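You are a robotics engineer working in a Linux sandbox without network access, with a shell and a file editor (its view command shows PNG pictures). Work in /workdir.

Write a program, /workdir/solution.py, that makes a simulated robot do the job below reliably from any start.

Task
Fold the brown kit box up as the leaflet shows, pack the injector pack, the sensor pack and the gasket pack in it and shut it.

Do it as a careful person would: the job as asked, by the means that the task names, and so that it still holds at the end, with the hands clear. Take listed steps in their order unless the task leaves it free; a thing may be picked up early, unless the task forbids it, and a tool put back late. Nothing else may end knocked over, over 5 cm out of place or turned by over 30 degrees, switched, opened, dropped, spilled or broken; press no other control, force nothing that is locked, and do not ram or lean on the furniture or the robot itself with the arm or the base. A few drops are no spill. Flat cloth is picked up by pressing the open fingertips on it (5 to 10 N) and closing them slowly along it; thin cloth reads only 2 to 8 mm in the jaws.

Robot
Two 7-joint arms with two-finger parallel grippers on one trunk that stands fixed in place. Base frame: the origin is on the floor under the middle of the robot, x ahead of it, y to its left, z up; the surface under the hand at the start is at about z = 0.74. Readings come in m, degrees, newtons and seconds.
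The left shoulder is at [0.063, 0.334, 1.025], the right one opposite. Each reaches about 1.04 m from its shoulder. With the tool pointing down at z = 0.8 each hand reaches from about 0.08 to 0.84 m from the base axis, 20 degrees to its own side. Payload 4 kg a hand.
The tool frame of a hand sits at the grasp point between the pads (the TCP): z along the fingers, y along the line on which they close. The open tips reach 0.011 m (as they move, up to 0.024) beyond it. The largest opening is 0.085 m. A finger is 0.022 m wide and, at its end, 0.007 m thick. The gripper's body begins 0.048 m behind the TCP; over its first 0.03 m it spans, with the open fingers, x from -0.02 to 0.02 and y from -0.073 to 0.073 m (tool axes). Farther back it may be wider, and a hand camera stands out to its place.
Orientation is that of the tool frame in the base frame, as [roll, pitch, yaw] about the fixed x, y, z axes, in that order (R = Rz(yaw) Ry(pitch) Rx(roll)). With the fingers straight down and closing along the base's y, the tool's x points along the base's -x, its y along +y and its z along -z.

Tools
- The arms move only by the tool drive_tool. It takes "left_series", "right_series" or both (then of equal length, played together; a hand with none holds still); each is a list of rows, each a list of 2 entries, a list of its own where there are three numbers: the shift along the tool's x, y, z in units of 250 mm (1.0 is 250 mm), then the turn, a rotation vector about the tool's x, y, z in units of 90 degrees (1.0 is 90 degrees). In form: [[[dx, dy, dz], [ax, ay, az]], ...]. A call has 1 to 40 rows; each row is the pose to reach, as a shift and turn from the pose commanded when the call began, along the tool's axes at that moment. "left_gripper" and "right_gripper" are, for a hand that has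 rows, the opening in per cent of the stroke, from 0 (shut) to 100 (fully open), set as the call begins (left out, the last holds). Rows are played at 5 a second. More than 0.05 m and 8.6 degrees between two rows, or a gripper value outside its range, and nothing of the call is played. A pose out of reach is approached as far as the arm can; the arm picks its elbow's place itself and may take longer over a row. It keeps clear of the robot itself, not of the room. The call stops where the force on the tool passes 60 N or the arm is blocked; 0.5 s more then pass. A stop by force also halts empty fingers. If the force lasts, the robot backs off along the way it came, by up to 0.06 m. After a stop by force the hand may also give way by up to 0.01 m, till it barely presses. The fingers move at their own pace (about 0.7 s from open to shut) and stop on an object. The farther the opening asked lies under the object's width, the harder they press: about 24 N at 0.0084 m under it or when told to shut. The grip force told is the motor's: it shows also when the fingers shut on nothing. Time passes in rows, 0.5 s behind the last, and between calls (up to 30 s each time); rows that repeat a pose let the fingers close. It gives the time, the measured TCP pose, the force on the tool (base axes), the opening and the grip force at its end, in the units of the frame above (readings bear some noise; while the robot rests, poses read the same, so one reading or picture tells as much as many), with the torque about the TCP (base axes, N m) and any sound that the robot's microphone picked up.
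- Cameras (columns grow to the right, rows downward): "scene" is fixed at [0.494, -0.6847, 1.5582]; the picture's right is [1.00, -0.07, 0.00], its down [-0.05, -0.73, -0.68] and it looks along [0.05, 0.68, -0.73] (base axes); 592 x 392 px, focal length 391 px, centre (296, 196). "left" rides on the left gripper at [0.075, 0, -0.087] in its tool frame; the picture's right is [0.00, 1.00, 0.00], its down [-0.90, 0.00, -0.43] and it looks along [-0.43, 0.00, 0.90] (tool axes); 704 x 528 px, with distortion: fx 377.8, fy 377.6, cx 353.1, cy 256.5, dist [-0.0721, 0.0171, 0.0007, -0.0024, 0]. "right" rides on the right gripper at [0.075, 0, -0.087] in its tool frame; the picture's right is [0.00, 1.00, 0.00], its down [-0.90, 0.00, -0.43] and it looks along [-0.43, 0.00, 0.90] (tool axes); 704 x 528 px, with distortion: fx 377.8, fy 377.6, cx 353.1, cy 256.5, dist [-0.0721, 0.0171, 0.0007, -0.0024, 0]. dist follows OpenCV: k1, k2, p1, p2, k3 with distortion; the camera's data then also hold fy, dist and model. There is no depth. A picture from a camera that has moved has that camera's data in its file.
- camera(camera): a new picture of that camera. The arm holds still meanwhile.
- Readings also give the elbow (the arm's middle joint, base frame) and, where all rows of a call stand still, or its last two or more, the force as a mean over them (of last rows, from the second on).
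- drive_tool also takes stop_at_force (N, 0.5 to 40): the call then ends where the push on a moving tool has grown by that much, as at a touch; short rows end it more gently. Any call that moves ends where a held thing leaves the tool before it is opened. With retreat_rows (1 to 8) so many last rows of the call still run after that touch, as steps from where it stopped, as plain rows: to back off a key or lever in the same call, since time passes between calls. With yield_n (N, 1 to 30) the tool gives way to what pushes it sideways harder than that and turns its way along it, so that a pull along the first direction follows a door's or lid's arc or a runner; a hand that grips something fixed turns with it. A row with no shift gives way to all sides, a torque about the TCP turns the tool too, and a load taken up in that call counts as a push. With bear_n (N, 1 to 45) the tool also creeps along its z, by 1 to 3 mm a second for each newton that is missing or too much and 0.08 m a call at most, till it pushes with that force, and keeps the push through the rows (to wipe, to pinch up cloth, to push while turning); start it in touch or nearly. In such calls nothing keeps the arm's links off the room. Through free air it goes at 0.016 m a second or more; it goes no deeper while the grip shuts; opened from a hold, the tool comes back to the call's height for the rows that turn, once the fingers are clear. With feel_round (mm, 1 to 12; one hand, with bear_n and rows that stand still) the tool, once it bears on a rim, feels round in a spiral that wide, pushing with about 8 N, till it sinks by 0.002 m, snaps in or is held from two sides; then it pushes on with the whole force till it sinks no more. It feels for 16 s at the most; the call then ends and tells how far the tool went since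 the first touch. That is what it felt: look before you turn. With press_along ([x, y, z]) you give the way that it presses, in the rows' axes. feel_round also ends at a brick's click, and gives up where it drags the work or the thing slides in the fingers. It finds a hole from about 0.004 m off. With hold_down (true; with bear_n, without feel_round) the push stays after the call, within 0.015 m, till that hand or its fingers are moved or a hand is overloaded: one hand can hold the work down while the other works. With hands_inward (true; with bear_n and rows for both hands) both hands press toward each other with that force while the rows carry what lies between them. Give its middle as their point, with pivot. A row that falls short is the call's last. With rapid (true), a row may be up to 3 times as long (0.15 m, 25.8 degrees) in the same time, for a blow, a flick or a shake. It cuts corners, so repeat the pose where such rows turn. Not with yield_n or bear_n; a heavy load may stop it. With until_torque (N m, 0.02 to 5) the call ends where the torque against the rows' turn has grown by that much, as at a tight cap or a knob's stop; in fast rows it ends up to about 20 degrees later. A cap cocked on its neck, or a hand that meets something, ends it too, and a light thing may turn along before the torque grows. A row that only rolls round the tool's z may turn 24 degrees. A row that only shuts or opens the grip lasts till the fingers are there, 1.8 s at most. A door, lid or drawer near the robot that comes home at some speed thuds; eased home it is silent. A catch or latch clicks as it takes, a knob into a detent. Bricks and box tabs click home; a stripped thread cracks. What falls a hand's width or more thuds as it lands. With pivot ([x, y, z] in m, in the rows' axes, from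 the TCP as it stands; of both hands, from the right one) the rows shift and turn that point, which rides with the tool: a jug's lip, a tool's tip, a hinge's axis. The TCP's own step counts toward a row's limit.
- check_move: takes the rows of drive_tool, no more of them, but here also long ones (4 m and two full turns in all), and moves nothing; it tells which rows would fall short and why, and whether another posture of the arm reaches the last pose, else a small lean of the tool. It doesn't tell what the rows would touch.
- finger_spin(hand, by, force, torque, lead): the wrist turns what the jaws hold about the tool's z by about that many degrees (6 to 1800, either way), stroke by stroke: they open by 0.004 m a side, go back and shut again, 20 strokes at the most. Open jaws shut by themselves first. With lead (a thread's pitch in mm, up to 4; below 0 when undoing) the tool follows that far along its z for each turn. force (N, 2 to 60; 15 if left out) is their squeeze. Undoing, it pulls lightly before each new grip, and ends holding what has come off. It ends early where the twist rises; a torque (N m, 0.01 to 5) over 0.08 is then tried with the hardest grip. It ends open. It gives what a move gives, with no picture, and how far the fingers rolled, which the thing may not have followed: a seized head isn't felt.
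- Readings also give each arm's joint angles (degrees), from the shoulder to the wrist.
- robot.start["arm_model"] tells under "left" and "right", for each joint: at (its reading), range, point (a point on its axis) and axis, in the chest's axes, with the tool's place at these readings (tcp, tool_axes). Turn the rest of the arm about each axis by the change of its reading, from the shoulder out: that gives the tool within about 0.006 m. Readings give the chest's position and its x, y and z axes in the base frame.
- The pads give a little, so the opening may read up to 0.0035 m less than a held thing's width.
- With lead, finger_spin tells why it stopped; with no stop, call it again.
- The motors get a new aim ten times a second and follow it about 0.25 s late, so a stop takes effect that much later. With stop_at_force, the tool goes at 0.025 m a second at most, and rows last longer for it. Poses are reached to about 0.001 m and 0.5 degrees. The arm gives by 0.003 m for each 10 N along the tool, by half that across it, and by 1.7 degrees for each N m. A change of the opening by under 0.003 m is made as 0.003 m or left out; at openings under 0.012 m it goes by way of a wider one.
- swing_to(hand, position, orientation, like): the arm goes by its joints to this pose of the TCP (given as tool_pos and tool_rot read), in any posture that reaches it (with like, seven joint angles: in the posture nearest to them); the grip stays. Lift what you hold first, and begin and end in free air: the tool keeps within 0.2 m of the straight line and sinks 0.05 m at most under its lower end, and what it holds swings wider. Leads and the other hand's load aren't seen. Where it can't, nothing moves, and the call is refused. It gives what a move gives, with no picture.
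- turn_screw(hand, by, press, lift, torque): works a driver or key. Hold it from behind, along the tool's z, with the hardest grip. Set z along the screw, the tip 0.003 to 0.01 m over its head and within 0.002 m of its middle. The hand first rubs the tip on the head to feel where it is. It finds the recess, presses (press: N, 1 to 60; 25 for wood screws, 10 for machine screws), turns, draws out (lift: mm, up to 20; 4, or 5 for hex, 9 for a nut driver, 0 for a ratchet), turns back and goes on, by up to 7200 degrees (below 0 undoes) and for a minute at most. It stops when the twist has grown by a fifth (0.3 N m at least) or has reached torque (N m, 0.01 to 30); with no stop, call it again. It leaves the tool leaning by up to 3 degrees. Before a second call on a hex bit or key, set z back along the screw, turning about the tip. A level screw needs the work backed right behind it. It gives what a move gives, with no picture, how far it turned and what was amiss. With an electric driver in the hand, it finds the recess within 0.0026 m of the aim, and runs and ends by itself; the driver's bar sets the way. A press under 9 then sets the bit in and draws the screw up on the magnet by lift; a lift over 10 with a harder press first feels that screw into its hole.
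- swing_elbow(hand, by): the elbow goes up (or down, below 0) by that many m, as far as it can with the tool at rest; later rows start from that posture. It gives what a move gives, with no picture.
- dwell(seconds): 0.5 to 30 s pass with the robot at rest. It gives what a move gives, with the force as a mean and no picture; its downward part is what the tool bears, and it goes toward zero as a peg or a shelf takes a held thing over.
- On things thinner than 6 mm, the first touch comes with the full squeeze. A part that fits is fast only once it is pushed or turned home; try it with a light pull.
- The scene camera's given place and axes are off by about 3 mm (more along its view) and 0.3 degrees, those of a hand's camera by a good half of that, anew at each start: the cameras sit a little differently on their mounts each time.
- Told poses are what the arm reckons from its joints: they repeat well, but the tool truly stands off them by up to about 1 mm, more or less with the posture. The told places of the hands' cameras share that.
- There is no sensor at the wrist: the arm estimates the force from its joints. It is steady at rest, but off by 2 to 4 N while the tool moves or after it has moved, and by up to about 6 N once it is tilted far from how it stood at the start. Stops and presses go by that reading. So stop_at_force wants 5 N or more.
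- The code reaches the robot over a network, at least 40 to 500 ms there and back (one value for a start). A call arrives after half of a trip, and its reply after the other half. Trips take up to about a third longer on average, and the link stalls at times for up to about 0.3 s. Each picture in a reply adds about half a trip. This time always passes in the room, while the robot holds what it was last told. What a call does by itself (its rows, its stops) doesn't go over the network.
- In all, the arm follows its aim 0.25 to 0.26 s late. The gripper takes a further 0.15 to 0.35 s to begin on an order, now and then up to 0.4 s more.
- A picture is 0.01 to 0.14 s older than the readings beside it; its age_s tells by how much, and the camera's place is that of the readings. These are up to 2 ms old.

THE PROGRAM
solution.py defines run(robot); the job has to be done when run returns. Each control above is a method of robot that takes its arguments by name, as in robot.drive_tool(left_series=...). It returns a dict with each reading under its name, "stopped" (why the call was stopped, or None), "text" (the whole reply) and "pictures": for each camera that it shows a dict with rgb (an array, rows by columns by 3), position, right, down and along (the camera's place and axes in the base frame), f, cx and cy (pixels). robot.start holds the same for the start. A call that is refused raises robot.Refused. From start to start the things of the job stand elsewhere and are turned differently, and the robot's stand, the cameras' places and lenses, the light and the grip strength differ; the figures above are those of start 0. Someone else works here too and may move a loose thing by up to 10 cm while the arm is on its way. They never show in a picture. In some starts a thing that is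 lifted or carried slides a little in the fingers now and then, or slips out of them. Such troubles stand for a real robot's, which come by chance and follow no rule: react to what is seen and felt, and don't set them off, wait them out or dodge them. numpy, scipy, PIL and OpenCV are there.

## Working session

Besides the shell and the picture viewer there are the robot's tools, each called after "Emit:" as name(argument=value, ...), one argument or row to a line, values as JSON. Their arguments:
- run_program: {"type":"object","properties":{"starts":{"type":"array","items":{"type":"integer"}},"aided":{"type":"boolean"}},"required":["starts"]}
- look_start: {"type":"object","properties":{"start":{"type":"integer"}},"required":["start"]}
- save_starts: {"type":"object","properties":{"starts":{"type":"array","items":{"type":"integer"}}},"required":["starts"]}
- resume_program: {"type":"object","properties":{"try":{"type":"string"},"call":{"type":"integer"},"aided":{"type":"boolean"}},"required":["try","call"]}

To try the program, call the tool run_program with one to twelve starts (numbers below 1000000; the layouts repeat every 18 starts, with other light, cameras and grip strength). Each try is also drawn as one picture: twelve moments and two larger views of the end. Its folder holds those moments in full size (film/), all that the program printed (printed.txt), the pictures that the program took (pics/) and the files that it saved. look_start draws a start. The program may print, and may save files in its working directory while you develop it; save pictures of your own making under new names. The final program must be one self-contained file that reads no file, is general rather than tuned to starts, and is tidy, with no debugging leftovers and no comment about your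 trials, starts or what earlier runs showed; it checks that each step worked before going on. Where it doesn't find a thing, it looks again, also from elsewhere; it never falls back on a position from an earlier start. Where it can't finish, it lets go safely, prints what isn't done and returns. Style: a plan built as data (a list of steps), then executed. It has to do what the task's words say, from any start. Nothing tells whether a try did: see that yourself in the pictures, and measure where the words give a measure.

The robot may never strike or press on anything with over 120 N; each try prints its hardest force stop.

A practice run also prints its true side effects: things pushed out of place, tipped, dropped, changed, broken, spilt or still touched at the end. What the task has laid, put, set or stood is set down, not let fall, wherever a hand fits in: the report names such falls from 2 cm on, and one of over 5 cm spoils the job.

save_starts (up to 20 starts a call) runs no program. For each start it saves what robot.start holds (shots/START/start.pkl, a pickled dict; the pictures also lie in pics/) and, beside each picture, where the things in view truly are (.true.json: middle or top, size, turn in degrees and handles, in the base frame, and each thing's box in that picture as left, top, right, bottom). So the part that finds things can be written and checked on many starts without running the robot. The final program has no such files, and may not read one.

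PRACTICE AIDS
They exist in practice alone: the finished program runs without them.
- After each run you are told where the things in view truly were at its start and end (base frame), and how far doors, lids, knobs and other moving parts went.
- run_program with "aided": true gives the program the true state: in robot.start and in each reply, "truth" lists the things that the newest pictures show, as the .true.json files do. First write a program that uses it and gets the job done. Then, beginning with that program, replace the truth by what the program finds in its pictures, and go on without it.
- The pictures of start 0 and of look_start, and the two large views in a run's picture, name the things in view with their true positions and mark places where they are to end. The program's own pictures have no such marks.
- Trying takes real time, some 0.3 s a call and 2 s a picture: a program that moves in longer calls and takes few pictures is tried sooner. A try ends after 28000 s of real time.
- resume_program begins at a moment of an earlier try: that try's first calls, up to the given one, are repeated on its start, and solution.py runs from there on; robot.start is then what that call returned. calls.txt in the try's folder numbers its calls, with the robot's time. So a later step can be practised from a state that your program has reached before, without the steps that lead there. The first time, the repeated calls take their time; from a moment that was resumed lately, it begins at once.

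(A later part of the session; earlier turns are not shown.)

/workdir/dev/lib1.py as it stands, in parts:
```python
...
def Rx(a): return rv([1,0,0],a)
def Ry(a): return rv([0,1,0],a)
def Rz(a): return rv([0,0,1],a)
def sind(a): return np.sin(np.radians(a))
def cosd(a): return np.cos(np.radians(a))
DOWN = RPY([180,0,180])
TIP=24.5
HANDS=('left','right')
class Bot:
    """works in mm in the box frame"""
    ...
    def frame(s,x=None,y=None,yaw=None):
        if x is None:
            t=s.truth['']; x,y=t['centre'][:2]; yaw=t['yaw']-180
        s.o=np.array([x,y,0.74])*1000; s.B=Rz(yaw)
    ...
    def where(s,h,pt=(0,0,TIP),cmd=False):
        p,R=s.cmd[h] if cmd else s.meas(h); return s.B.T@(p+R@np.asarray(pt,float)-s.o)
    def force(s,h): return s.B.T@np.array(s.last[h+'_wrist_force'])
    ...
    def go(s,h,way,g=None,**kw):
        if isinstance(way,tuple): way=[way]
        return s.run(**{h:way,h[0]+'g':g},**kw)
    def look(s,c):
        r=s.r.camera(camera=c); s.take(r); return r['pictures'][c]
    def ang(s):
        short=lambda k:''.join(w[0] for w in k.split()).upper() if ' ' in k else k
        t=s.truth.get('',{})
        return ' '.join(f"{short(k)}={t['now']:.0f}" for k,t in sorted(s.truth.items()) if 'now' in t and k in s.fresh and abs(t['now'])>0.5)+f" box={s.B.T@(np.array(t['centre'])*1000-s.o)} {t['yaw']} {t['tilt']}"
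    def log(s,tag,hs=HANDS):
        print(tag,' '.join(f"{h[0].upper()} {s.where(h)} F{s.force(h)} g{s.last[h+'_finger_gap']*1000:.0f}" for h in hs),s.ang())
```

Emit:
run_program(
  starts=[10],
  aided=true,
)

```text
start 10: the program ran to its end; ended at 21 s after 25 calls; force stops 0; side effects: kit box is still touched; picture: runs/006_start10/film.png
truly, at the start (base frame, m): brown kit box middle [0.569, 0.06, 0.741], turned -177.0 degrees; injector pack middle [0.703, 0.377, 0.753], turned 29.0 degrees; brown kit box inside top [0.569, 0.058, 0.743], turned -177.0 degrees; sensor pack middle [0.554, 0.41, 0.753], turned -2.0 degrees; gasket pack middle [0.678, -0.412, 0.75], turned -141.0 degrees; brown kit box inner wall middle [0.56, 0.232, 0.741], turned to -0.0 degrees (shut 90.0, open 0.0); brown kit box wall top middle [0.562, 0.203, 0.741], turned to -0.0 degrees (shut 90.0, open 0.0); brown kit box front wall middle [0.563, 0.173, 0.741], turned to -0.0 degrees (shut 90.0, open 0.0); brown kit box right front ear middle [0.435, 0.166, 0.741], turned to -0.0 degrees (shut 90.0, open 0.0); brown kit box right lid wing middle [0.462, -0.17, 0.741], turned to 0.0 degrees (shut 90.0, open 0.0); brown kit box right back ear middle [0.446, -0.059, 0.741], turned to 0.0 degrees (shut 90.0, open 0.0); brown kit box left front ear middle [0.691, 0.179, 0.741], turned to -0.0 degrees (shut 90.0, open 0.0); brown kit box lid middle [0.58, -0.161, 0.741], turned to 0.0 degrees (shut 90.0, open 0.0); brown kit box back wall middle [0.574, -0.053, 0.741], turned to -0.0 degrees (shut 90.0, open 0.0); brown kit box lid flap middle [0.585, -0.264, 0.741], turned to 0.0 degrees (shut 90.0, open 0.0); brown kit box right side middle [0.441, 0.054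, 0.741], turned to 0.0 degrees (shut 90.0, open 0.0)
truly, at the end (base frame, m): brown kit box middle [0.571, 0.059, 0.741], turned -177.0 degrees; injector pack middle [0.703, 0.377, 0.753], turned 29.0 degrees; brown kit box inside top [0.571, 0.058, 0.743], turned -177.0 degrees; sensor pack middle [0.554, 0.41, 0.753], turned -2.0 degrees; gasket pack middle [0.678, -0.412, 0.75], turned -141.0 degrees; brown kit box right side middle [0.443, 0.053, 0.742], turned to 0.9 degrees (shut 90.0, open 0.0); brown kit box front wall middle [0.565, 0.173, 0.742], turned to 0.0 degrees (shut 90.0, open 0.0); brown kit box wall top middle [0.564, 0.202, 0.742], turned to -0.0 degrees (shut 90.0, open 0.0); brown kit box right back ear middle [0.449, -0.06, 0.742], turned to 0.0 degrees (shut 90.0, open 0.0); brown kit box left front ear middle [0.693, 0.179, 0.742], turned to 0.0 degrees (shut 90.0, open 0.0); brown kit box left side middle [0.699, 0.066, 0.742], turned to 0.0 degrees (shut 90.0, open 0.0); brown kit box inner wall middle [0.562, 0.232, 0.742], turned to -0.0 degrees (shut 90.0, open 0.0); brown kit box back wall middle [0.577, -0.054, 0.741], turned to 0.0 degrees (shut 90.0, open 0.0); brown kit box left back ear middle [0.705, -0.046, 0.742], turned to 0.0 degrees (shut 90.0, open 0.0); brown kit box right lid wing middle [0.465, -0.171, 0.742], turned to 0.0 degrees (shut 90.0, open 0.0); brown kit box lid middle [0.583, -0.162, 0.741], turned to -0.0 degrees (shut 90.0, open 0.0)
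truly, parts that move: brown kit box inner wall turns from 90 (shut) to 0 (open) degrees: -0 at the start, -0 to -0 on the way, -0 at the end; brown kit box wall top turns from 90 (shut) to 0 (open) degrees: -0 at the start, -0 to -0 on the way, -0 at the end; brown kit box front wall turns from 90 (shut) to 0 (open) degrees: -0 at the start, -0 to -0 on the way, 0 at the end; brown kit box right front ear turns from 90 (shut) to 0 (open) degrees: -0 at the start, -0 to -0 on the way, 0 at the end; brown kit box right lid wing turns from 90 (shut) to 0 (open) degrees: 0 at the start, 0 to 0 on the way, 0 at the end; brown kit box right back ear turns from 90 (shut) to 0 (open) degrees: 0 at the start, 0 to 0 on the way, 0 at the end; brown kit box left front ear turns from 90 (shut) to 0 (open) degrees: -0 at the start, -0 to -0 on the way, 0 at the end; brown kit box lid turns from 90 (shut) to 0 (open) degrees: 0 at the start, 0 to 0 on the way, -0 at the end
L z=0 L [29.7 49.6  2.7] F[-2.6  2.4  4.5] g0  box=[0. 0. 1.] -177.0 0
L z=-3 L [29.8 49.6  2.3] F[-4.1  2.8  9. ] g0  box=[0. 0. 1.] -177.0 0
L z=-6 L [30.  49.6  2.6] F[-5.7  3.6 13.1] g0  box=[0. 0. 1.] -177.0 0
L z=-9 L [30.1 49.6  2.4] F[-7.4  4.6 18. ] g0  box=[0. 0. 1.] -177.0 0
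R z=0 R [-167.6  -30.1   -0.4] F[ 1.  -0.1  2.6] g0  box=[0. 0. 1.] -177.0 0
R z=-2 R [-167.1  -30.1   -0.9] F[ 0.9 -0.2  4.6] g0  box=[0. 0. 1.] -177.0 0
R z=-4 R [-167.1  -30.1   -0.9] F[ 0.2 -1.4  8.8] g0  box=[0. 0. 1.] -177.0 0
R z=-6 R [-167.1  -30.    -1.1] F[-0.7 -2.4 12.6] g0  box=[0. 0. 1.] -177.0 0
R z=-8 R [-167.1  -30.    -1.1] F[-1.6 -3.1 16.7] g0  box=[0. 0. 1.] -177.0 0
R z=4 R [-167.3  -30.1    4.7] F[ 0.7 -0.9  2. ] g0  box=[0. 0. 1.] -177.0 0
R z0 R [-167.8  -30.1   -1. ] F[-1.  -1.7  5.6] g0  box=[0. 0. 1.] -177.0 0
R u=-163 R [-163.5  -29.7   -1.1] F[-0.7  0.9  5.3] g0  box=[0. 0. 1.] -177.0 0
R u=-161 R [-161.6  -29.9   -0.9] F[-1.4  0.3  4.4] g0  box=[0. 0. 1.] -177.0 0
R u=-159 R [-160.2  -30.1   -1.1] F[-2.3  0.   4.4] g0  box=[0. 0. 1.] -177.0 0
R u=-157 R [-159.4  -30.    -0.9] F[-3.8  0.2  5. ] g0  box=[ 1.  -0.1  1. ] -177.0 0
R a=3 R [-158.4  -31.    -0.1] F[-1.7 -0.6  0.8] g0 RS=1 box=[ 1.9 -1.1  1. ] -177.0 0
R a=6 R [-158.1  -30.8    2.9] F[-1.6 -2.6 -1.7] g0 RS=4 box=[ 1.9 -1.1  1. ] -177.0 0
R a=10 R [-155.5  -29.6    7.7] F[-0.2 -1.9  0.4] g0 RS=1 box=[ 1.9 -1.1  1. ] -177.0 0
R a=15 R [-155.2  -30.3   12.2] F[ 0.2 -2.7  1.4] g0 RS=1 box=[ 1.9 -1.1  1. ] -177.0 0
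R a=20 R [-154.1  -29.6   16.5] F[ 1.1 -2.8  3. ] g0 RS=1 box=[ 1.9 -1.1  1. ] -177.0 0
R a=30 R [-150.1  -29.4   25.4] F[ 1.5 -0.9  1.1] g0 RS=1 box=[ 1.9 -1.1  1. ] -177.0 0
```

```bash
cd /workdir; sed -i 's/^TIP=24.5/TIP=23.6/' dev/lib1.py; cat dev/lib1.py - > solution.py <<'EOF'
def run(robot):
    b=Bot(robot); b.frame(); P=b.pose
    Rl=Rx(-20)@DOWN
    Rr=Rz(-90)@DOWN
    b.run(left=[P([30,50,120],Rl)],right=[P([-165,-30,120],Rr)],lg=0,rg=0)
    b.run(left=[P([30,50,12],Rl)],right=[P([-167,-30,8],Rr)])
    b.go('left',[P([30,50,4],Rl),P([27,50,-6],Rl)],step=5); b.log('hold')
    b.go('right',P([-167,-30,0],Rr),step=4);b.log(f'R z0',['right'])
    b.go('right',P([-155,-30,0],Rr),step=4);b.log(f'R push')
    arc=lambda a,r:P([-101.5-6.5-r*cosd(a),-30,53*sind(a)],Rr)
    b.go('right',[arc(a,47) for a in (3,6,10,15,20)]); b.log(f'R a=20')
    b.look('left')
    b.go('right',[arc(a,47) for a in (25,30)]); b.log(f'R a=30')
    b.go('right',P([-175,-30,26],Rr)); b.log(f'release')
    for a in (45,60,75,90):
        b.go('right',[P([-175,-30,2],Rr)],step=10)
        b.go('right',[P([-160,-30,2],Rr),P([-150,-30,10],Rr),P([-108-20/np.tan(np.radians(a)),-30,20],Rr)],step=5); b.log(f'push {a}')
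        b.go('right',P([-175,-30,20],Rr),step=10); b.log(f'release',['right'])
    robot.dwell(seconds=10); b.look('scene'); b.log('10s')
EOF
```

```text
(no output)
```

Emit:
run_program(
  starts=[10],
  aided=true,
)

```text
start 10: the program ran to its end; ended at 48 s after 23 calls; force stops 0; side effects: kit box is still touched; picture: runs/007_start10/film.png
truly, at the start (base frame, m): brown kit box middle [0.569, 0.06, 0.741], turned -177.0 degrees; injector pack middle [0.703, 0.377, 0.753], turned 29.0 degrees; brown kit box inside top [0.569, 0.058, 0.743], turned -177.0 degrees; sensor pack middle [0.554, 0.41, 0.753], turned -2.0 degrees; gasket pack middle [0.678, -0.412, 0.75], turned -141.0 degrees; brown kit box inner wall middle [0.56, 0.232, 0.741], turned to -0.0 degrees (shut 90.0, open 0.0); brown kit box wall top middle [0.562, 0.203, 0.741], turned to -0.0 degrees (shut 90.0, open 0.0); brown kit box front wall middle [0.563, 0.173, 0.741], turned to -0.0 degrees (shut 90.0, open 0.0); brown kit box right front ear middle [0.435, 0.166, 0.741], turned to -0.0 degrees (shut 90.0, open 0.0); brown kit box right lid wing middle [0.462, -0.17, 0.741], turned to 0.0 degrees (shut 90.0, open 0.0); brown kit box right back ear middle [0.446, -0.059, 0.741], turned to 0.0 degrees (shut 90.0, open 0.0); brown kit box left front ear middle [0.691, 0.179, 0.741], turned to -0.0 degrees (shut 90.0, open 0.0); brown kit box lid middle [0.58, -0.161, 0.741], turned to 0.0 degrees (shut 90.0, open 0.0); brown kit box back wall middle [0.574, -0.053, 0.741], turned to -0.0 degrees (shut 90.0, open 0.0); brown kit box lid flap middle [0.585, -0.264, 0.741], turned to 0.0 degrees (shut 90.0, open 0.0); brown kit box right side middle [0.441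, 0.054, 0.741], turned to 0.0 degrees (shut 90.0, open 0.0)
truly, at the end (base frame, m): brown kit box middle [0.569, 0.06, 0.741], turned -177.0 degrees; injector pack middle [0.703, 0.377, 0.753], turned 29.0 degrees; brown kit box inside top [0.569, 0.058, 0.743], turned -177.0 degrees; sensor pack middle [0.554, 0.41, 0.753], turned -2.0 degrees; gasket pack middle [0.678, -0.412, 0.75], turned -141.0 degrees; brown kit box front wall middle [0.563, 0.173, 0.741], turned to 0.0 degrees (shut 90.0, open 0.0); brown kit box right side middle [0.441, 0.054, 0.741], turned to -0.0 degrees (shut 90.0, open 0.0); brown kit box wall top middle [0.562, 0.203, 0.741], turned to -0.0 degrees (shut 90.0, open 0.0); brown kit box right back ear middle [0.446, -0.059, 0.742], turned to 0.0 degrees (shut 90.0, open 0.0); brown kit box left front ear middle [0.691, 0.179, 0.741], turned to 0.0 degrees (shut 90.0, open 0.0); brown kit box left side middle [0.697, 0.066, 0.741], turned to 0.0 degrees (shut 90.0, open 0.0); brown kit box inner wall middle [0.56, 0.232, 0.741], turned to -0.0 degrees (shut 90.0, open 0.0); brown kit box right front ear middle [0.435, 0.166, 0.742], turned to 0.0 degrees (shut 90.0, open 0.0); brown kit box back wall middle [0.574, -0.053, 0.741], turned to 0.0 degrees (shut 90.0, open 0.0); brown kit box left back ear middle [0.702, -0.046, 0.741], turned to 0.0 degrees (shut 90.0, open 0.0); brown kit box right lid wing middle [0.462, -0.17, 0.741], turned to -0.0 degrees (shut 90.0, open 0.0)
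truly, parts that move: brown kit box inner wall turns from 90 (shut) to 0 (open) degrees: -0 at the start, -0 to -0 on the way, -0 at the end; brown kit box wall top turns from 90 (shut) to 0 (open) degrees: -0 at the start, -0 to -0 on the way, -0 at the end; brown kit box front wall turns from 90 (shut) to 0 (open) degrees: -0 at the start, -0 to -0 on the way, 0 at the end; brown kit box right front ear turns from 90 (shut) to 0 (open) degrees: -0 at the start, -0 to -0 on the way, 0 at the end; brown kit box right lid wing turns from 90 (shut) to 0 (open) degrees: 0 at the start, 0 to 0 on the way, -0 at the end; brown kit box right back ear turns from 90 (shut) to 0 (open) degrees: 0 at the start, 0 to 0 on the way, 0 at the end; brown kit box left front ear turns from 90 (shut) to 0 (open) degrees: -0 at the start, -0 to -0 on the way, 0 at the end; brown kit box lid turns from 90 (shut) to 0 (open) degrees: 0 at the start, 0 to 0 on the way, 0 at the end
hold L [30.1 49.8  3.3] F[-1.7  2.1 12.9] g0 R [-167.4  -29.9    8.7] F[ 0.8 -1.2  2.1] g0  box=[0. 0. 1.] -177.0 0
R z0 R [-167.2  -29.7    0. ] F[ 1.1 -2.2  3.6] g0  box=[0. 0. 1.] -177.0 0
R push L [30.1 49.8  3.3] F[-1.5  2.2 12.8] g0 R [-156.9  -29.     2.6] F[-1.7  0.4  7.8] g0  box=[0. 0. 1.] -177.0 0
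R a=20 L [30.1 49.8  3.3] F[-1.7  2.2 13. ] g0 R [-152.4  -29.6   18.7] F[ 1.8 -0.9  0.2] g0  box=[0. 0. 1.] -177.0 0
R a=30 L [30.1 49.8  3.3] F[-1.7  2.1 13.1] g0 R [-148.4  -29.7   26.5] F[ 0.5 -0.4  1.4] g0  box=[0. 0. 1.] -177.0 0
release L [30.1 49.8  3.3] F[-1.5  1.9 12.8] g0 R [-175.4  -30.1   26.5] F[2.8 0.7 1.1] g0  box=[0. 0. 1.] -177.0 0
push 45 L [30.1 49.8  3.3] F[-1.8  2.2 13. ] g0 R [-128.   -30.4   20.2] F[0.  0.  1.7] g0  box=[0. 0. 1.] -177.0 0
release R [-175.1  -30.5   20.4] F[ 0.  -1.3  0.4] g0  box=[0. 0. 1.] -177.0 0
push 60 L [30.1 49.8  3.3] F[-1.8  2.  13.1] g0 R [-119.9  -29.4   19.8] F[ 1.3 -0.6  1. ] g0  box=[0. 0. 1.] -177.0 0
release R [-174.5  -29.5   20.4] F[ 0.4 -1.   1.1] g0  box=[0. 0. 1.] -177.0 0
push 75 L [30.1 49.8  3.3] F[-1.9  2.1 13.1] g0 R [-113.3  -30.1   19.6] F[-0.9  0.5  1.6] g0  box=[0. 0. 1.] -177.0 0
release R [-175.   -29.9   20.6] F[ 0.8 -2.4  1.2] g0  box=[0. 0. 1.] -177.0 0
push 90 L [30.1 49.8  3.3] F[-1.7  2.  13.1] g0 R [-108.7  -30.    19.8] F[ 1.2 -1.7  1.5] g0  box=[0. 0. 1.] -177.0 0
release R [-175.   -29.9   20. ] F[1.4 0.7 0.1] g0  box=[0. 0. 1.] -177.0 0
10s L [30.1 49.8  3.3] F[-1.6  2.  13. ] g0 R [-175.   -29.9   20. ] F[1.4 0.7 0.1] g0  box=[0. 0. 1.] -177.0 0
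```

```bash
cd /workdir; cat dev/lib1.py - > solution.py <<'EOF'
def run(robot):
    b=Bot(robot); b.frame(); P=b.pose
    Rl=Rx(-25)@DOWN
    b.run(left=[P([50,60,120],Rl)],right=[P([-165,-30,120],Rz(-90)@DOWN)],lg=0,rg=0)
    b.go('left',[P([50,60,12],Rl)])
    b.go('left',[P([50,60,4],Rl),P([47,60,-8],Rl)],step=5); b.log('hold')
    # R0, grip, contact point in the tool frame
    R0=Rz(-90)@DOWN   # tool y -> +u
    tests=[('outer0',R0,0,(0,6.5,TIP),0),('outer+15',R0,0,(0,6.5,TIP),15),('outer+30',R0,0,(0,6.5,TIP),30),
           ('inner0',R0,30,(0,-12.75,TIP-1),0),('side0',DOWN,0,(-11,0,TIP),0),('side+15',DOWN,0,(-11,0,TIP),15),('inner-10',R0,30,(0,-12.75,TIP-1),-10)]
    for name,R,g,pt,tilt in tests:
        R=Ry(tilt)@R
        if name.startswith('inner'): R=Ry(-12+tilt)@R0 ; 
        b.go('right',P([-160,-30,30],R,pt),g=g)
        b.go('right',P([-160,-30,4],R,pt))
        b.go('right',P([-160,-30,-2],R,pt),step=3); print(name,'down',b.where('right',pt),b.force('right'))
        b.go('right',P([-151,-30,-2],R,pt),step=3); print(name,'push',b.where('right',pt),b.force('right'),b.ang())
        b.go('right',[P([-150,-30,3],R,pt),P([-149,-30,10],R,pt)],step=4); print(name,'lift',b.where('right',pt),b.force('right'),b.ang())
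        b.go('right',P([-175,-30,14],R,pt)); print(name,'free',b.ang())
        b.go('right',[P([-175,-30,30],R,pt),P([-140,-30,30],R,pt),P([-140,-30,1],R,pt),P([-140,-30,30],R,pt)],step=15)
EOF
```

```text
(no output)
```

Emit:
run_program(
  starts=[10],
  aided=true,
)

```text
start 10: the program ran to its end; ended at 70 s after 52 calls; force stops 0; side effects: kit box is still touched; picture: runs/008_start10/film.png
truly, at the start (base frame, m): brown kit box middle [0.569, 0.06, 0.741], turned -177.0 degrees; injector pack middle [0.703, 0.377, 0.753], turned 29.0 degrees; brown kit box inside top [0.569, 0.058, 0.743], turned -177.0 degrees; sensor pack middle [0.554, 0.41, 0.753], turned -2.0 degrees; gasket pack middle [0.678, -0.412, 0.75], turned -141.0 degrees; brown kit box inner wall middle [0.56, 0.232, 0.741], turned to -0.0 degrees (shut 90.0, open 0.0); brown kit box wall top middle [0.562, 0.203, 0.741], turned to -0.0 degrees (shut 90.0, open 0.0); brown kit box front wall middle [0.563, 0.173, 0.741], turned to -0.0 degrees (shut 90.0, open 0.0); brown kit box right front ear middle [0.435, 0.166, 0.741], turned to -0.0 degrees (shut 90.0, open 0.0); brown kit box right lid wing middle [0.462, -0.17, 0.741], turned to 0.0 degrees (shut 90.0, open 0.0); brown kit box right back ear middle [0.446, -0.059, 0.741], turned to 0.0 degrees (shut 90.0, open 0.0); brown kit box left front ear middle [0.691, 0.179, 0.741], turned to -0.0 degrees (shut 90.0, open 0.0); brown kit box lid middle [0.58, -0.161, 0.741], turned to 0.0 degrees (shut 90.0, open 0.0); brown kit box back wall middle [0.574, -0.053, 0.741], turned to -0.0 degrees (shut 90.0, open 0.0); brown kit box lid flap middle [0.585, -0.264, 0.741], turned to 0.0 degrees (shut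 90.0, open 0.0); brown kit box right side middle [0.441, 0.054, 0.741], turned to 0.0 degrees (shut 90.0, open 0.0)
truly, at the end (base frame, m): brown kit box middle [0.572, 0.059, 0.741], turned -176.0 degrees; injector pack middle [0.703, 0.377, 0.753], turned 29.0 degrees; brown kit box inside top [0.572, 0.057, 0.743], turned -176.0 degrees; sensor pack middle [0.554, 0.41, 0.753], turned -2.0 degrees; gasket pack middle [0.678, -0.412, 0.75], turned -141.0 degrees; brown kit box right side middle [0.445, 0.05, 0.741], turned to -0.0 degrees (shut 90.0, open 0.0); brown kit box front wall middle [0.564, 0.172, 0.742], turned to 0.0 degrees (shut 90.0, open 0.0); brown kit box wall top middle [0.562, 0.201, 0.742], turned to -0.0 degrees (shut 90.0, open 0.0); brown kit box left front ear middle [0.692, 0.18, 0.742], turned to 0.0 degrees (shut 90.0, open 0.0); brown kit box right back ear middle [0.453, -0.063, 0.742], turned to 0.0 degrees (shut 90.0, open 0.0); brown kit box left side middle [0.7, 0.068, 0.742], turned to 0.0 degrees (shut 90.0, open 0.0); brown kit box inner wall middle [0.56, 0.231, 0.742], turned to -0.0 degrees (shut 90.0, open 0.0); brown kit box right front ear middle [0.437, 0.162, 0.742], turned to 0.0 degrees (shut 90.0, open 0.0); brown kit box back wall middle [0.58, -0.054, 0.742], turned to 0.0 degrees (shut 90.0, open 0.0); brown kit box left back ear middle [0.708, -0.045, 0.742], turned to 0.0 degrees (shut 90.0, open 0.0); brown kit box right lid wing middle [0.471, -0.174, 0.742], turned to 0.0 degrees (shut 90.0, open 0.0)
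truly, parts that move: brown kit box inner wall turns from 90 (shut) to 0 (open) degrees: -0 at the start, -0 to -0 on the way, -0 at the end; brown kit box wall top turns from 90 (shut) to 0 (open) degrees: -0 at the start, -0 to -0 on the way, -0 at the end; brown kit box front wall turns from 90 (shut) to 0 (open) degrees: -0 at the start, -0 to -0 on the way, 0 at the end; brown kit box right front ear turns from 90 (shut) to 0 (open) degrees: -0 at the start, -0 to -0 on the way, 0 at the end; brown kit box right lid wing turns from 90 (shut) to 0 (open) degrees: 0 at the start, 0 to 0 on the way, 0 at the end; brown kit box right back ear turns from 90 (shut) to 0 (open) degrees: 0 at the start, 0 to 0 on the way, 0 at the end; brown kit box left front ear turns from 90 (shut) to 0 (open) degrees: -0 at the start, -0 to -0 on the way, 0 at the end; brown kit box lid turns from 90 (shut) to 0 (open) degrees: 0 at the start, 0 to 0 on the way, 0 at the end
hold L [50.  60.2  3.3] F[-2.1  3.7 16.2] g0 R [-165.6  -30.2  120.7] F[ 0.3 -1.6  0. ] g0  box=[0. 0. 1.] -177.0 0
outer0 down [-160.8  -30.    -0.1] [-0.5  1.   6.5]
outer0 push [-154.5  -29.1   -0.1] [-4.1  0.1  7. ]  box=[0. 0. 1.] -177.0 0
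outer0 lift [-149.1  -30.1   10.4] [ 0.4 -1.1  2.5]  box=[ 0.9 -1.1  1. ] -176.0 0
outer0 free  box=[ 0.9 -1.1  1. ] -176.0 0
outer+15 down [-159.9  -29.6   -0.8] [ 1.4 -1.2  3.2]
outer+15 push [-153.1  -29.2   -0.8] [-3.9 -2.   4.7]  box=[ 0.9 -1.1  1. ] -176.0 0
outer+15 lift [-149.1  -30.4    9.9] [ 0.9 -2.3  2.9]  box=[ 1.9 -2.1  1. ] -176.0 0
outer+15 free  box=[ 1.9 -2.1  1. ] -176.0 0
outer+30 down [-160.2  -30.1   -1.2] [-1.6 -1.5  3.8]
outer+30 push [-157.5  -30.    -0.5] [-9.9 -5.2  6.4]  box=[ 3.9 -1.2  1. ] -176.0 0
outer+30 lift [-149.4  -30.1    9.6] [-1.3 -0.3  1.7]  box=[ 3.9 -1.2  1. ] -176.0 0
outer+30 free  box=[ 3.9 -1.2  1. ] -176.0 0
inner0 down [-160.5  -29.6    1.9] [-0.3 -1.9  7.8]
inner0 push [-152.8  -28.7    1.9] [-3.9 -1.5  9.7]  box=[ 3.9 -1.2  1. ] -176.0 0
inner0 lift [-148.7  -30.5   10.4] [1.6 1.7 1.7]  box=[ 3.9 -1.2  1. ] -176.0 0
inner0 free  box=[ 3.9 -1.2  1. ] -176.0 0
side0 down [-160.   -30.     0.1] [ 1.4 -1.7  6. ]
side0 push [-152.4  -29.     0.1] [-1.8 -1.2  6.6]  box=[ 2.9 -1.2  1. ] -176.0 0
side0 lift [-149.   -30.2    9.9] [ 1.8 -1.1  2. ] RS=1 box=[ 2.9 -1.2  1. ] -176.0 0
side0 free RS=1 box=[ 2.9 -1.2  1. ] -176.0 0
side+15 down [-160.2  -29.5    0. ] [-0.8 -3.8  7.6]
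side+15 push [-153.   -29.6    0. ] [-2.9 -2.2  6.5] RS=1 box=[ 2.9 -1.2  1. ] -176.0 0
side+15 lift [-148.6  -29.9   10.2] [-0.1 -0.4  1.2] RS=1 box=[ 2.9 -1.2  1. ] -176.0 0
side+15 free RS=1 box=[ 2.9 -1.2  1. ] -176.0 0
inner-10 down [-161.2  -30.     1.7] [-1.8 -0.3  9.6]
inner-10 push [-154.5  -28.9    2.9] [-6.2 -1.7 13.3] RS=1 box=[ 2.9 -1.2  1. ] -176.0 0
inner-10 lift [-148.5  -30.4    9.7] [2.1 2.4 1.8] RS=1 box=[ 2.9 -1.2  1. ] -176.0 0
inner-10 free RS=1 box=[ 2.9 -1.2  1. ] -176.0 0
```

```bash
cd /workdir; cat dev/lib1.py - > solution.py <<'EOF'
def run(robot):
    b=Bot(robot); b.frame(); P=b.pose
    Rl=Rx(-25)@DOWN
    b.run(left=[P([50,30,120],Rl)],right=[P([-165,-10,120],Rz(-90)@DOWN)],lg=0,rg=0)
    b.go('left',[P([50,30,12],Rl)])
    b.go('left',[P([50,30,4],Rl),P([42,31,-18],Rl)],step=5); b.log('hold')
    R0=Rz(-90)@DOWN   # tool y -> +u
    tests=[('outer+15',R0,0,(0,6.5,TIP),15),('side+15',DOWN,0,(-11,0,TIP),15)]
    for name,R,g,pt,tilt in tests:
        R=Ry(tilt)@R
        b.go('right',P([-160,-10,30],R,pt),g=g)
        b.go('right',P([-160,-10,4],R,pt))
        b.go('right',P([-160,-10,-3],R,pt),step=3); print(name,'down',b.where('right',pt),b.force('right'))
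        b.go('right',P([-143,-10,-3],R,pt),step=3); print(name,'push',b.where('right',pt),b.force('right'),b.ang())
        for z in (0,2,4,7,10,14):
            b.go('right',[P([-143+z/5,-10,z],R,pt)],step=4); print(name,'lift',z,b.where('right',pt),b.force('right'),b.ang())
        b.go('right',P([-175,-10,14],R,pt)); print(name,'free',b.ang())
        b.go('right',[P([-175,-10,30],R,pt),P([-140,-10,30],R,pt),P([-140,-10,1],R,pt),P([-140,-10,30],R,pt)],step=15)
EOF
```

```text
(no output)
```

Emit:
run_program(
  starts=[10],
  aided=true,
)

```text
start 10: the program ran to its end; ended at 34 s after 27 calls; force stops 0; side effects: kit box is still touched; picture: runs/009_start10/film.png
truly, at the start (base frame, m): brown kit box middle [0.569, 0.06, 0.741], turned -177.0 degrees; injector pack middle [0.703, 0.377, 0.753], turned 29.0 degrees; brown kit box inside top [0.569, 0.058, 0.743], turned -177.0 degrees; sensor pack middle [0.554, 0.41, 0.753], turned -2.0 degrees; gasket pack middle [0.678, -0.412, 0.75], turned -141.0 degrees; brown kit box inner wall middle [0.56, 0.232, 0.741], turned to -0.0 degrees (shut 90.0, open 0.0); brown kit box wall top middle [0.562, 0.203, 0.741], turned to -0.0 degrees (shut 90.0, open 0.0); brown kit box front wall middle [0.563, 0.173, 0.741], turned to -0.0 degrees (shut 90.0, open 0.0); brown kit box right front ear middle [0.435, 0.166, 0.741], turned to -0.0 degrees (shut 90.0, open 0.0); brown kit box right lid wing middle [0.462, -0.17, 0.741], turned to 0.0 degrees (shut 90.0, open 0.0); brown kit box right back ear middle [0.446, -0.059, 0.741], turned to 0.0 degrees (shut 90.0, open 0.0); brown kit box left front ear middle [0.691, 0.179, 0.741], turned to -0.0 degrees (shut 90.0, open 0.0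); brown kit box lid middle [0.58, -0.161, 0.741], turned to 0.0 degrees (shut 90.0, open 0.0); brown kit box back wall middle [0.574, -0.053, 0.741], turned to -0.0 degrees (shut 90.0, open 0.0); brown kit box lid flap middle [0.585, -0.264, 0.741], turned to 0.0 degrees (shut 90.0, open 0.0); brown kit box right side middle [0.441, 0.054, 0.741], turned to 0.0 degrees (shut 90.0, open 0.0)
truly, at the end (base frame, m): brown kit box middle [0.571, 0.06, 0.741], turned -177.0 degrees; injector pack middle [0.703, 0.377, 0.753], turned 29.0 degrees; brown kit box inside top [0.571, 0.058, 0.743], turned -177.0 degrees; sensor pack middle [0.554, 0.41, 0.753], turned -2.0 degrees; gasket pack middle [0.678, -0.412, 0.75], turned -141.0 degrees; brown kit box right side middle [0.443, 0.052, 0.742], turned to 0.0 degrees (shut 90.0, open 0.0); brown kit box front wall middle [0.565, 0.173, 0.742], turned to 0.0 degrees (shut 90.0, open 0.0); brown kit box left side middle [0.699, 0.067, 0.742], turned to 0.0 degrees (shut 90.0, open 0.0); brown kit box left front ear middle [0.692, 0.179, 0.742], turned to 0.0 degrees (shut 90.0, open 0.0); brown kit box wall top middle [0.563, 0.202, 0.742], turned to -0.0 degrees (shut 90.0, open 0.0); brown kit box right back ear middle [0.45, -0.06, 0.742], turned to 0.0 degrees (shut 90.0, open 0.0); brown kit box right front ear middle [0.437, 0.164, 0.742], turned to 0.0 degrees (shut 90.0, open 0.0); brown kit box inner wall middle [0.561, 0.232, 0.742], turned to -0.0 degrees (shut 90.0, open 0.0); brown kit box back wall middle [0.578, -0.054, 0.741], turned to 0.0 degrees (shut 90.0, open 0.0); brown kit box left back ear middle [0.706, -0.045, 0.742], turned to 0.0 degrees (shut 90.0, open 0.0); brown kit box right lid wing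 middle [0.467, -0.172, 0.742], turned to 0.0 degrees (shut 90.0, open 0.0)
truly, parts that move: brown kit box inner wall turns from 90 (shut) to 0 (open) degrees: -0 at the start, -0 to -0 on the way, -0 at the end; brown kit box wall top turns from 90 (shut) to 0 (open) degrees: -0 at the start, -0 to -0 on the way, -0 at the end; brown kit box front wall turns from 90 (shut) to 0 (open) degrees: -0 at the start, -0 to -0 on the way, 0 at the end; brown kit box right front ear turns from 90 (shut) to 0 (open) degrees: -0 at the start, -0 to -0 on the way, 0 at the end; brown kit box right lid wing turns from 90 (shut) to 0 (open) degrees: 0 at the start, 0 to 0 on the way, 0 at the end; brown kit box right back ear turns from 90 (shut) to 0 (open) degrees: 0 at the start, 0 to 0 on the way, 0 at the end; brown kit box left front ear turns from 90 (shut) to 0 (open) degrees: -0 at the start, -0 to -0 on the way, 0 at the end; brown kit box lid turns from 90 (shut) to 0 (open) degrees: 0 at the start, 0 to 0 on the way, 0 at the end
hold L [50.  30.2  3.2] F[ 0.2  2.9 28.3] g0 R [-165.7  -10.2  120.5] F[ 1.  -2.1  0.1] g0  box=[0. 0. 1.] -177.0 0
outer+15 down [-160.5   -9.4   -0.9] [ 0.1 -1.7  5.6]
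outer+15 push [-153.5   -9.2   -0.7] [-15.5  -3.1  10. ]  box=[0. 0. 1.] -177.0 0
outer+15 lift 0 [-153.5   -9.2   -0.7] [-13.7  -2.    5.1]  box=[0. 0. 1.] -177.0 0
outer+15 lift 2 [-153.3   -9.9   -0.1] [-13.3  -1.9   2.2] RS=1 box=[0. 0. 1.] -177.0 0
outer+15 lift 4 [-152.9   -9.8    1.3] [-13.5  -2.5   3. ] RS=2 box=[0. 0. 1.] -177.0 0
outer+15 lift 7 [-151.7  -10.3    4.2] [-12.8  -1.7   1.7] RS=5 box=[ 2.  -0.1  1. ] -177.0 0
outer+15 lift 10 [-150.9  -10.3    7.1] [-12.5  -1.4   1.1] RS=8 box=[ 2.  -0.1  1. ] -177.0 0
outer+15 lift 14 [-150.3  -10.1   10.9] [-12.5  -1.5   0.8] RS=12 box=[ 2.  -0.1  1. ] -177.0 0
outer+15 free  box=[ 2.  -0.1  1. ] -177.0 0
side+15 down [-160.3   -9.8   -0.1] [-1.4 -2.8  7.1]
side+15 push [-153.5   -8.6   -0. ] [-14.8  -1.1  10.2]  box=[ 2.  -0.1  1. ] -177.0 0
side+15 lift 0 [-153.4   -8.6   -0. ] [-13.8   0.2   4.6]  box=[ 2.  -0.1  1. ] -177.0 0
side+15 lift 2 [-153.4   -8.6    0.1] [-13.5  -0.5   1.5]  box=[ 2.  -0.1  1. ] -177.0 0
side+15 lift 4 [-153.1   -8.9    1.7] [-14.5  -0.7   2.2] RS=2 box=[ 2.  -0.1  1. ] -177.0 0
side+15 lift 7 [-152.6   -9.2    4.8] [-13.1  -1.5   2.6] RS=5 box=[ 2.  -0.1  1. ] -177.0 0
side+15 lift 10 [-151.9   -9.2    7.6] [-11.5  -0.2   1.1] RS=8 box=[ 2.  -0.1  1. ] -177.0 0
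side+15 lift 14 [-151.2   -9.4   11.8] [-13.2  -0.7   1.2] RS=13 box=[ 2.  -0.1  1. ] -177.0 0
side+15 free  box=[ 2.  -0.1  1. ] -177.0 0
```

```bash
cd /workdir; cat dev/lib1.py - > solution.py <<'EOF'
def run(robot):
    b=Bot(robot); b.frame(); P=b.pose
    Rl=Ry(20)@Rx(-25)@DOWN
    b.run(left=[P([70,50,120],Rl)],right=[P([-165,-30,120],Rz(-90)@DOWN)],lg=0,rg=0)
    b.go('left',[P([70,50,12],Rl)])
    b.go('left',[P([70,50,4],Rl),P([62,51,-16],Rl)],step=5); b.log('hold')
    R0=Rz(-90)@DOWN   # tool y -> +u
    V=-40
    pt=(0,6.5,TIP); R=Ry(25)@R0
    b.go('right',P([-162,V,30],R,pt))
    b.go('right',P([-162,V,4],R,pt))
    b.go('right',P([-162,V,-3],R,pt),step=3); print('down',b.where('right',pt),b.force('right'))
    b.go('right',P([-146,V,-3],R,pt),step=3); print('push',b.where('right',pt),b.force('right'),b.ang())
    for a,pre in ((10,9),(20,8),(30,7),(40,6),(50,5),(60,4)):
        r=53-pre
        b.go('right',[P([-101.5-r*cosd(a),V,r*sind(a)-1],R,pt)],step=4); print('lift',a,b.where('right',pt),b.force('right'),b.ang())
    b.go('right',P([-180,V,40],R,pt),step=6); print('free',b.ang())
    b.look('left')
    R=R0
    for a in (75,90):
        b.go('right',[P([-175,V,2],R,pt)],step=10)
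        b.go('right',[P([-155,V,2],R,pt),P([-140,V,20],R,pt),P([-103-30/np.tan(np.radians(a)),V,30],R,pt)],step=5); print('push',a,b.where('right',pt),b.force('right'),b.ang())
        b.go('right',P([-175,V,30],R,pt),step=10); print('free',b.ang())
    for a in (105,120,135,150):
        b.go('right',[P([-175,V,2],R,pt)],step=10)
        b.go('right',[P([-155,V,2],R,pt),P([-140,V,20],R,pt),P([-103,V,38],R,pt)]+[P([-101.5-38*cosd(t)-1.5*sind(t),V,1.5+38*sind(t)-1.5*cosd(t)],R,pt) for t in range(95,a+1,5)],step=5); print('push',a,b.where('right',pt),b.force('right'),b.ang())
        b.go('right',[P([-101.5-38*cosd(t)-1.5*sind(t),V,1.5+38*sind(t)-1.5*cosd(t)],R,pt) for t in range(a,85,-5)]+[P([-175,V,38],R,pt)],step=10); print('free',b.ang())
    robot.dwell(seconds=20); b.look('scene'); b.log('20s')
EOF
```

```text
(no output)
```

Emit:
run_program(
  starts=[10],
  aided=true,
)

```text
start 10: the program ran to its end; ended at 101 s after 35 calls; force stops 0; side effects: kit box is still touched; picture: runs/010_start10/film.png
truly, at the start (base frame, m): brown kit box middle [0.569, 0.06, 0.741], turned -177.0 degrees; injector pack middle [0.703, 0.377, 0.753], turned 29.0 degrees; brown kit box inside top [0.569, 0.058, 0.743], turned -177.0 degrees; sensor pack middle [0.554, 0.41, 0.753], turned -2.0 degrees; gasket pack middle [0.678, -0.412, 0.75], turned -141.0 degrees; brown kit box inner wall middle [0.56, 0.232, 0.741], turned to -0.0 degrees (shut 90.0, open 0.0); brown kit box wall top middle [0.562, 0.203, 0.741], turned to -0.0 degrees (shut 90.0, open 0.0); brown kit box front wall middle [0.563, 0.173, 0.741], turned to -0.0 degrees (shut 90.0, open 0.0); brown kit box right front ear middle [0.435, 0.166, 0.741], turned to -0.0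 degrees (shut 90.0, open 0.0); brown kit box right lid wing middle [0.462, -0.17, 0.741], turned to 0.0 degrees (shut 90.0, open 0.0); brown kit box right back ear middle [0.446, -0.059, 0.741], turned to 0.0 degrees (shut 90.0, open 0.0); brown kit box left front ear middle [0.691, 0.179, 0.741], turned to -0.0 degrees (shut 90.0, open 0.0); brown kit box lid middle [0.58, -0.161, 0.741], turned to 0.0 degrees (shut 90.0, open 0.0); brown kit box back wall middle [0.574, -0.053, 0.741], turned to -0.0 degrees (shut 90.0, open 0.0); brown kit box lid flap middle [0.585, -0.264, 0.741], turned to 0.0 degrees (shut 90.0, open 0.0); brown kit box right side middle [0.441, 0.054, 0.741], turned to 0.0 degrees (shut 90.0, open 0.0)
truly, at the end (base frame, m): brown kit box middle [0.57, 0.059, 0.741], turned -176.0 degrees; injector pack middle [0.703, 0.377, 0.753], turned 29.0 degrees; brown kit box inside top [0.57, 0.057, 0.743], turned -176.0 degrees; sensor pack middle [0.554, 0.41, 0.753], turned -2.0 degrees; gasket pack middle [0.678, -0.412, 0.75], turned -141.0 degrees; brown kit box left front ear middle [0.69, 0.179, 0.742], turned to 0.0 degrees (shut 90.0, open 0.0); brown kit box left side middle [0.698, 0.067, 0.742], turned to 0.0 degrees (shut 90.0, open 0.0); brown kit box right side middle [0.442, 0.051, 0.742], turned to 0.3 degrees (shut 90.0, open 0.0); brown kit box front wall middle [0.563, 0.172, 0.742], turned to 0.0 degrees (shut 90.0, open 0.0); brown kit box right back ear middle [0.449, -0.061, 0.742], turned to 0.0 degrees (shut 90.0, open 0.0); brown kit box wall top middle [0.561, 0.202, 0.742], turned to -0.0 degrees (shut 90.0, open 0.0); brown kit box inner wall middle [0.559, 0.231, 0.742], turned to -0.0 degrees (shut 90.0, open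 0.0); brown kit box right front ear middle [0.435, 0.163, 0.742], turned to 0.0 degrees (shut 90.0, open 0.0); brown kit box left back ear middle [0.704, -0.045, 0.742], turned to 0.0 degrees (shut 90.0, open 0.0); brown kit box back wall middle [0.577, -0.054, 0.741], turned to 0.0 degrees (shut 90.0, open 0.0); brown kit box right lid wing middle [0.466, -0.173, 0.742], turned to 0.0 degrees (shut 90.0, open 0.0)
truly, parts that move: brown kit box inner wall turns from 90 (shut) to 0 (open) degrees: -0 at the start, -0 to -0 on the way, -0 at the end; brown kit box wall top turns from 90 (shut) to 0 (open) degrees: -0 at the start, -0 to -0 on the way, -0 at the end; brown kit box front wall turns from 90 (shut) to 0 (open) degrees: -0 at the start, -0 to -0 on the way, 0 at the end; brown kit box right front ear turns from 90 (shut) to 0 (open) degrees: -0 at the start, -0 to -0 on the way, 0 at the end; brown kit box right lid wing turns from 90 (shut) to 0 (open) degrees: 0 at the start, 0 to 0 on the way, 0 at the end; brown kit box right back ear turns from 90 (shut) to 0 (open) degrees: 0 at the start, 0 to 0 on the way, 0 at the end; brown kit box left front ear turns from 90 (shut) to 0 (open) degrees: -0 at the start, -0 to -0 on the way, 0 at the end; brown kit box lid turns from 90 (shut) to 0 (open) degrees: 0 at the start, 0 to 0 on the way, 0 at the end
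hold L [69.6 49.7  6.3] F[ 4.5  3.1 27.6] g0 R [-165.5  -30.   119.9] F[ 2.2 -0.   2.7] g0  box=[0. 0. 1.] -177.0 0
down [-162.7  -39.9   -1. ] [-1.7 -2.4  4.7]
push [-159.7  -40.2   -0.8] [-21.8  -5.5  11. ]  box=[ 1.  -0.1  1. ] -177.0 0
lift 10 [-151.7  -40.7    3.9] [-9.8 -3.7 -1. ] RS=5 box=[ 1.9 -1.1  1. ] -176.0 0
lift 20 [-150.4  -40.8   11. ] [-8.9 -3.1 -1.9] RS=13 box=[ 1.9 -1.1  2. ] -176.0 0
lift 30 [-141.5  -40.    22.1] [-0.1 -1.2  1.7]  box=[ 1.9 -1.1  1. ] -176.0 0
lift 40 [-138.   -40.    29.5] [ 0.4 -0.7  2.2]  box=[ 1.9 -1.1  1. ] -176.0 0
lift 50 [-132.8  -39.8   35.8] [-1.2 -2.4  0.1]  box=[ 1.9 -1.1  1. ] -176.0 0
lift 60 [-126.   -39.5   41.7] [-2.  -2.   1.4]  box=[ 1.9 -1.1  1. ] -176.0 0
free  box=[ 1.9 -1.1  1. ] -176.0 0
push 75 [-110.8  -40.5   30.2] [ 2.1 -1.2 -0.3]  box=[ 1.9 -1.1  1. ] -176.0 0
free  box=[ 1.9 -1.1  1. ] -176.0 0
push 90 [-103.5  -40.    30.1] [1.1 0.7 0.9]  box=[ 1.9 -1.1  1. ] -176.0 0
free  box=[ 1.9 -1.1  1. ] -176.0 0
push 105 [-92.7 -39.9  39.1] [ 1.3 -0.2  1.9]  box=[ 1.9 -1.1  1. ] -176.0 0
free  box=[ 1.9 -1.1  1. ] -176.0 0
push 120 [-84.1 -40.   35.4] [ 0.8 -0.4  4.6]  box=[ 0.9 -1.1  1. ] -176.0 0
free  box=[ 0.9 -1.1  1. ] -176.0 0
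push 135 [-75.6 -40.5  29.6] [ 1.  -0.2  0.3]  box=[ 0.9 -1.1  1. ] -176.0 0
free  box=[ 0.9 -1.1  1. ] -176.0 0
push 150 [-69.1 -39.9  22.3] [ 2.6 -0.9  1.3]  box=[ 0.9 -1.1  1. ] -176.0 0
free  box=[ 0.9 -1.1  1. ] -176.0 0
20s L [69.6 49.9  6.4] F[ 4.1  2.9 27.6] g0 R [-181.9  -40.2   38.3] F[ 1.5 -0.2  1.5] g0  box=[ 0.9 -1.1  1. ] -176.0 0
```

```bash
cd /workdir; cat >> dev/lib1.py <<'EOF'
def tipz(g): return np.sqrt(57.5**2-(g/2-5.6)**2)-33.6
EOF
cat dev/lib1.py - > solution.py <<'EOF'
def run(robot):
    b=Bot(robot); b.frame(); P=b.pose
    Rl=Rx(-30)@DOWN
    G=40; tz=tipz(G)
    A=(-11,G/2+5,tz); B=(-11,-G/2-5,tz)
    def Rr(yaw,roll,lean): return Rz(-yaw)@Rx(roll)@Ry(lean)@DOWN
    V=-45
    b.run(left=[P([40,60,120],Rl)],right=[P([-165,V,120],Rr(8,0,12),B)],lg=0,rg=G/0.853)
    b.go('left',[P([40,60,12],Rl)])
    b.go('left',[P([40,60,4],Rl),P([33,61,-18],Rl)],step=5); b.log('hold')
    def lg(t): print(t,'A',b.where('right',A),'B',b.where('right',B),b.force('right'),b.ang())
    b.go('right',P([-170,V,5],Rr(8,0,12),B))
    b.go('right',P([-170,V,-2],Rr(8,0,12),B),step=3); lg('down')
    b.go('right',P([-152,V,-2],Rr(8,0,12),B),step=3); lg('push')
    b.go('right',P([-151,V,1],Rr(8,14,12),B),step=3,dstep=3); lg('roll')
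    b.go('right',P([-146,V,1],Rr(-6,14,12),B),step=3,dstep=3); lg('yaw')
    B2=(-11,-G/2-5,tz-12)
    p=b.where('right',B2,cmd=True)
    b.go('right',P(p,Rr(-6,14,-25),B2),step=3,dstep=4); lg('lean')
    b.go('right',P([-140,V,2],Rr(0,0,-25),B),step=3,dstep=4); lg('under')
    b.look('left')
    b.go('right',P([-130,V,8],Rr(0,0,-25),B),step=3,dstep=4); lg('under')
    pt=(-11,0,tz); R=Rr(0,0,-20); V=-25
    def arc(t,r): return P([-101.5-r*cosd(t)-1.5*sind(t),V,1.5+r*sind(t)-1.5*cosd(t)],R,pt)
    for a in (45,60,75,90,105,120,135,150):
        b.go('right',[arc(t,36) for t in range(20,a+1,5)],step=5); lg(f'push {a}')
        b.go('right',[arc(t,36) for t in range(a,5,-10)]+[arc(5,36)],step=10); lg('free')
    robot.dwell(seconds=20); b.look('scene'); b.log('20s')
EOF
```

```text
(no output)
```

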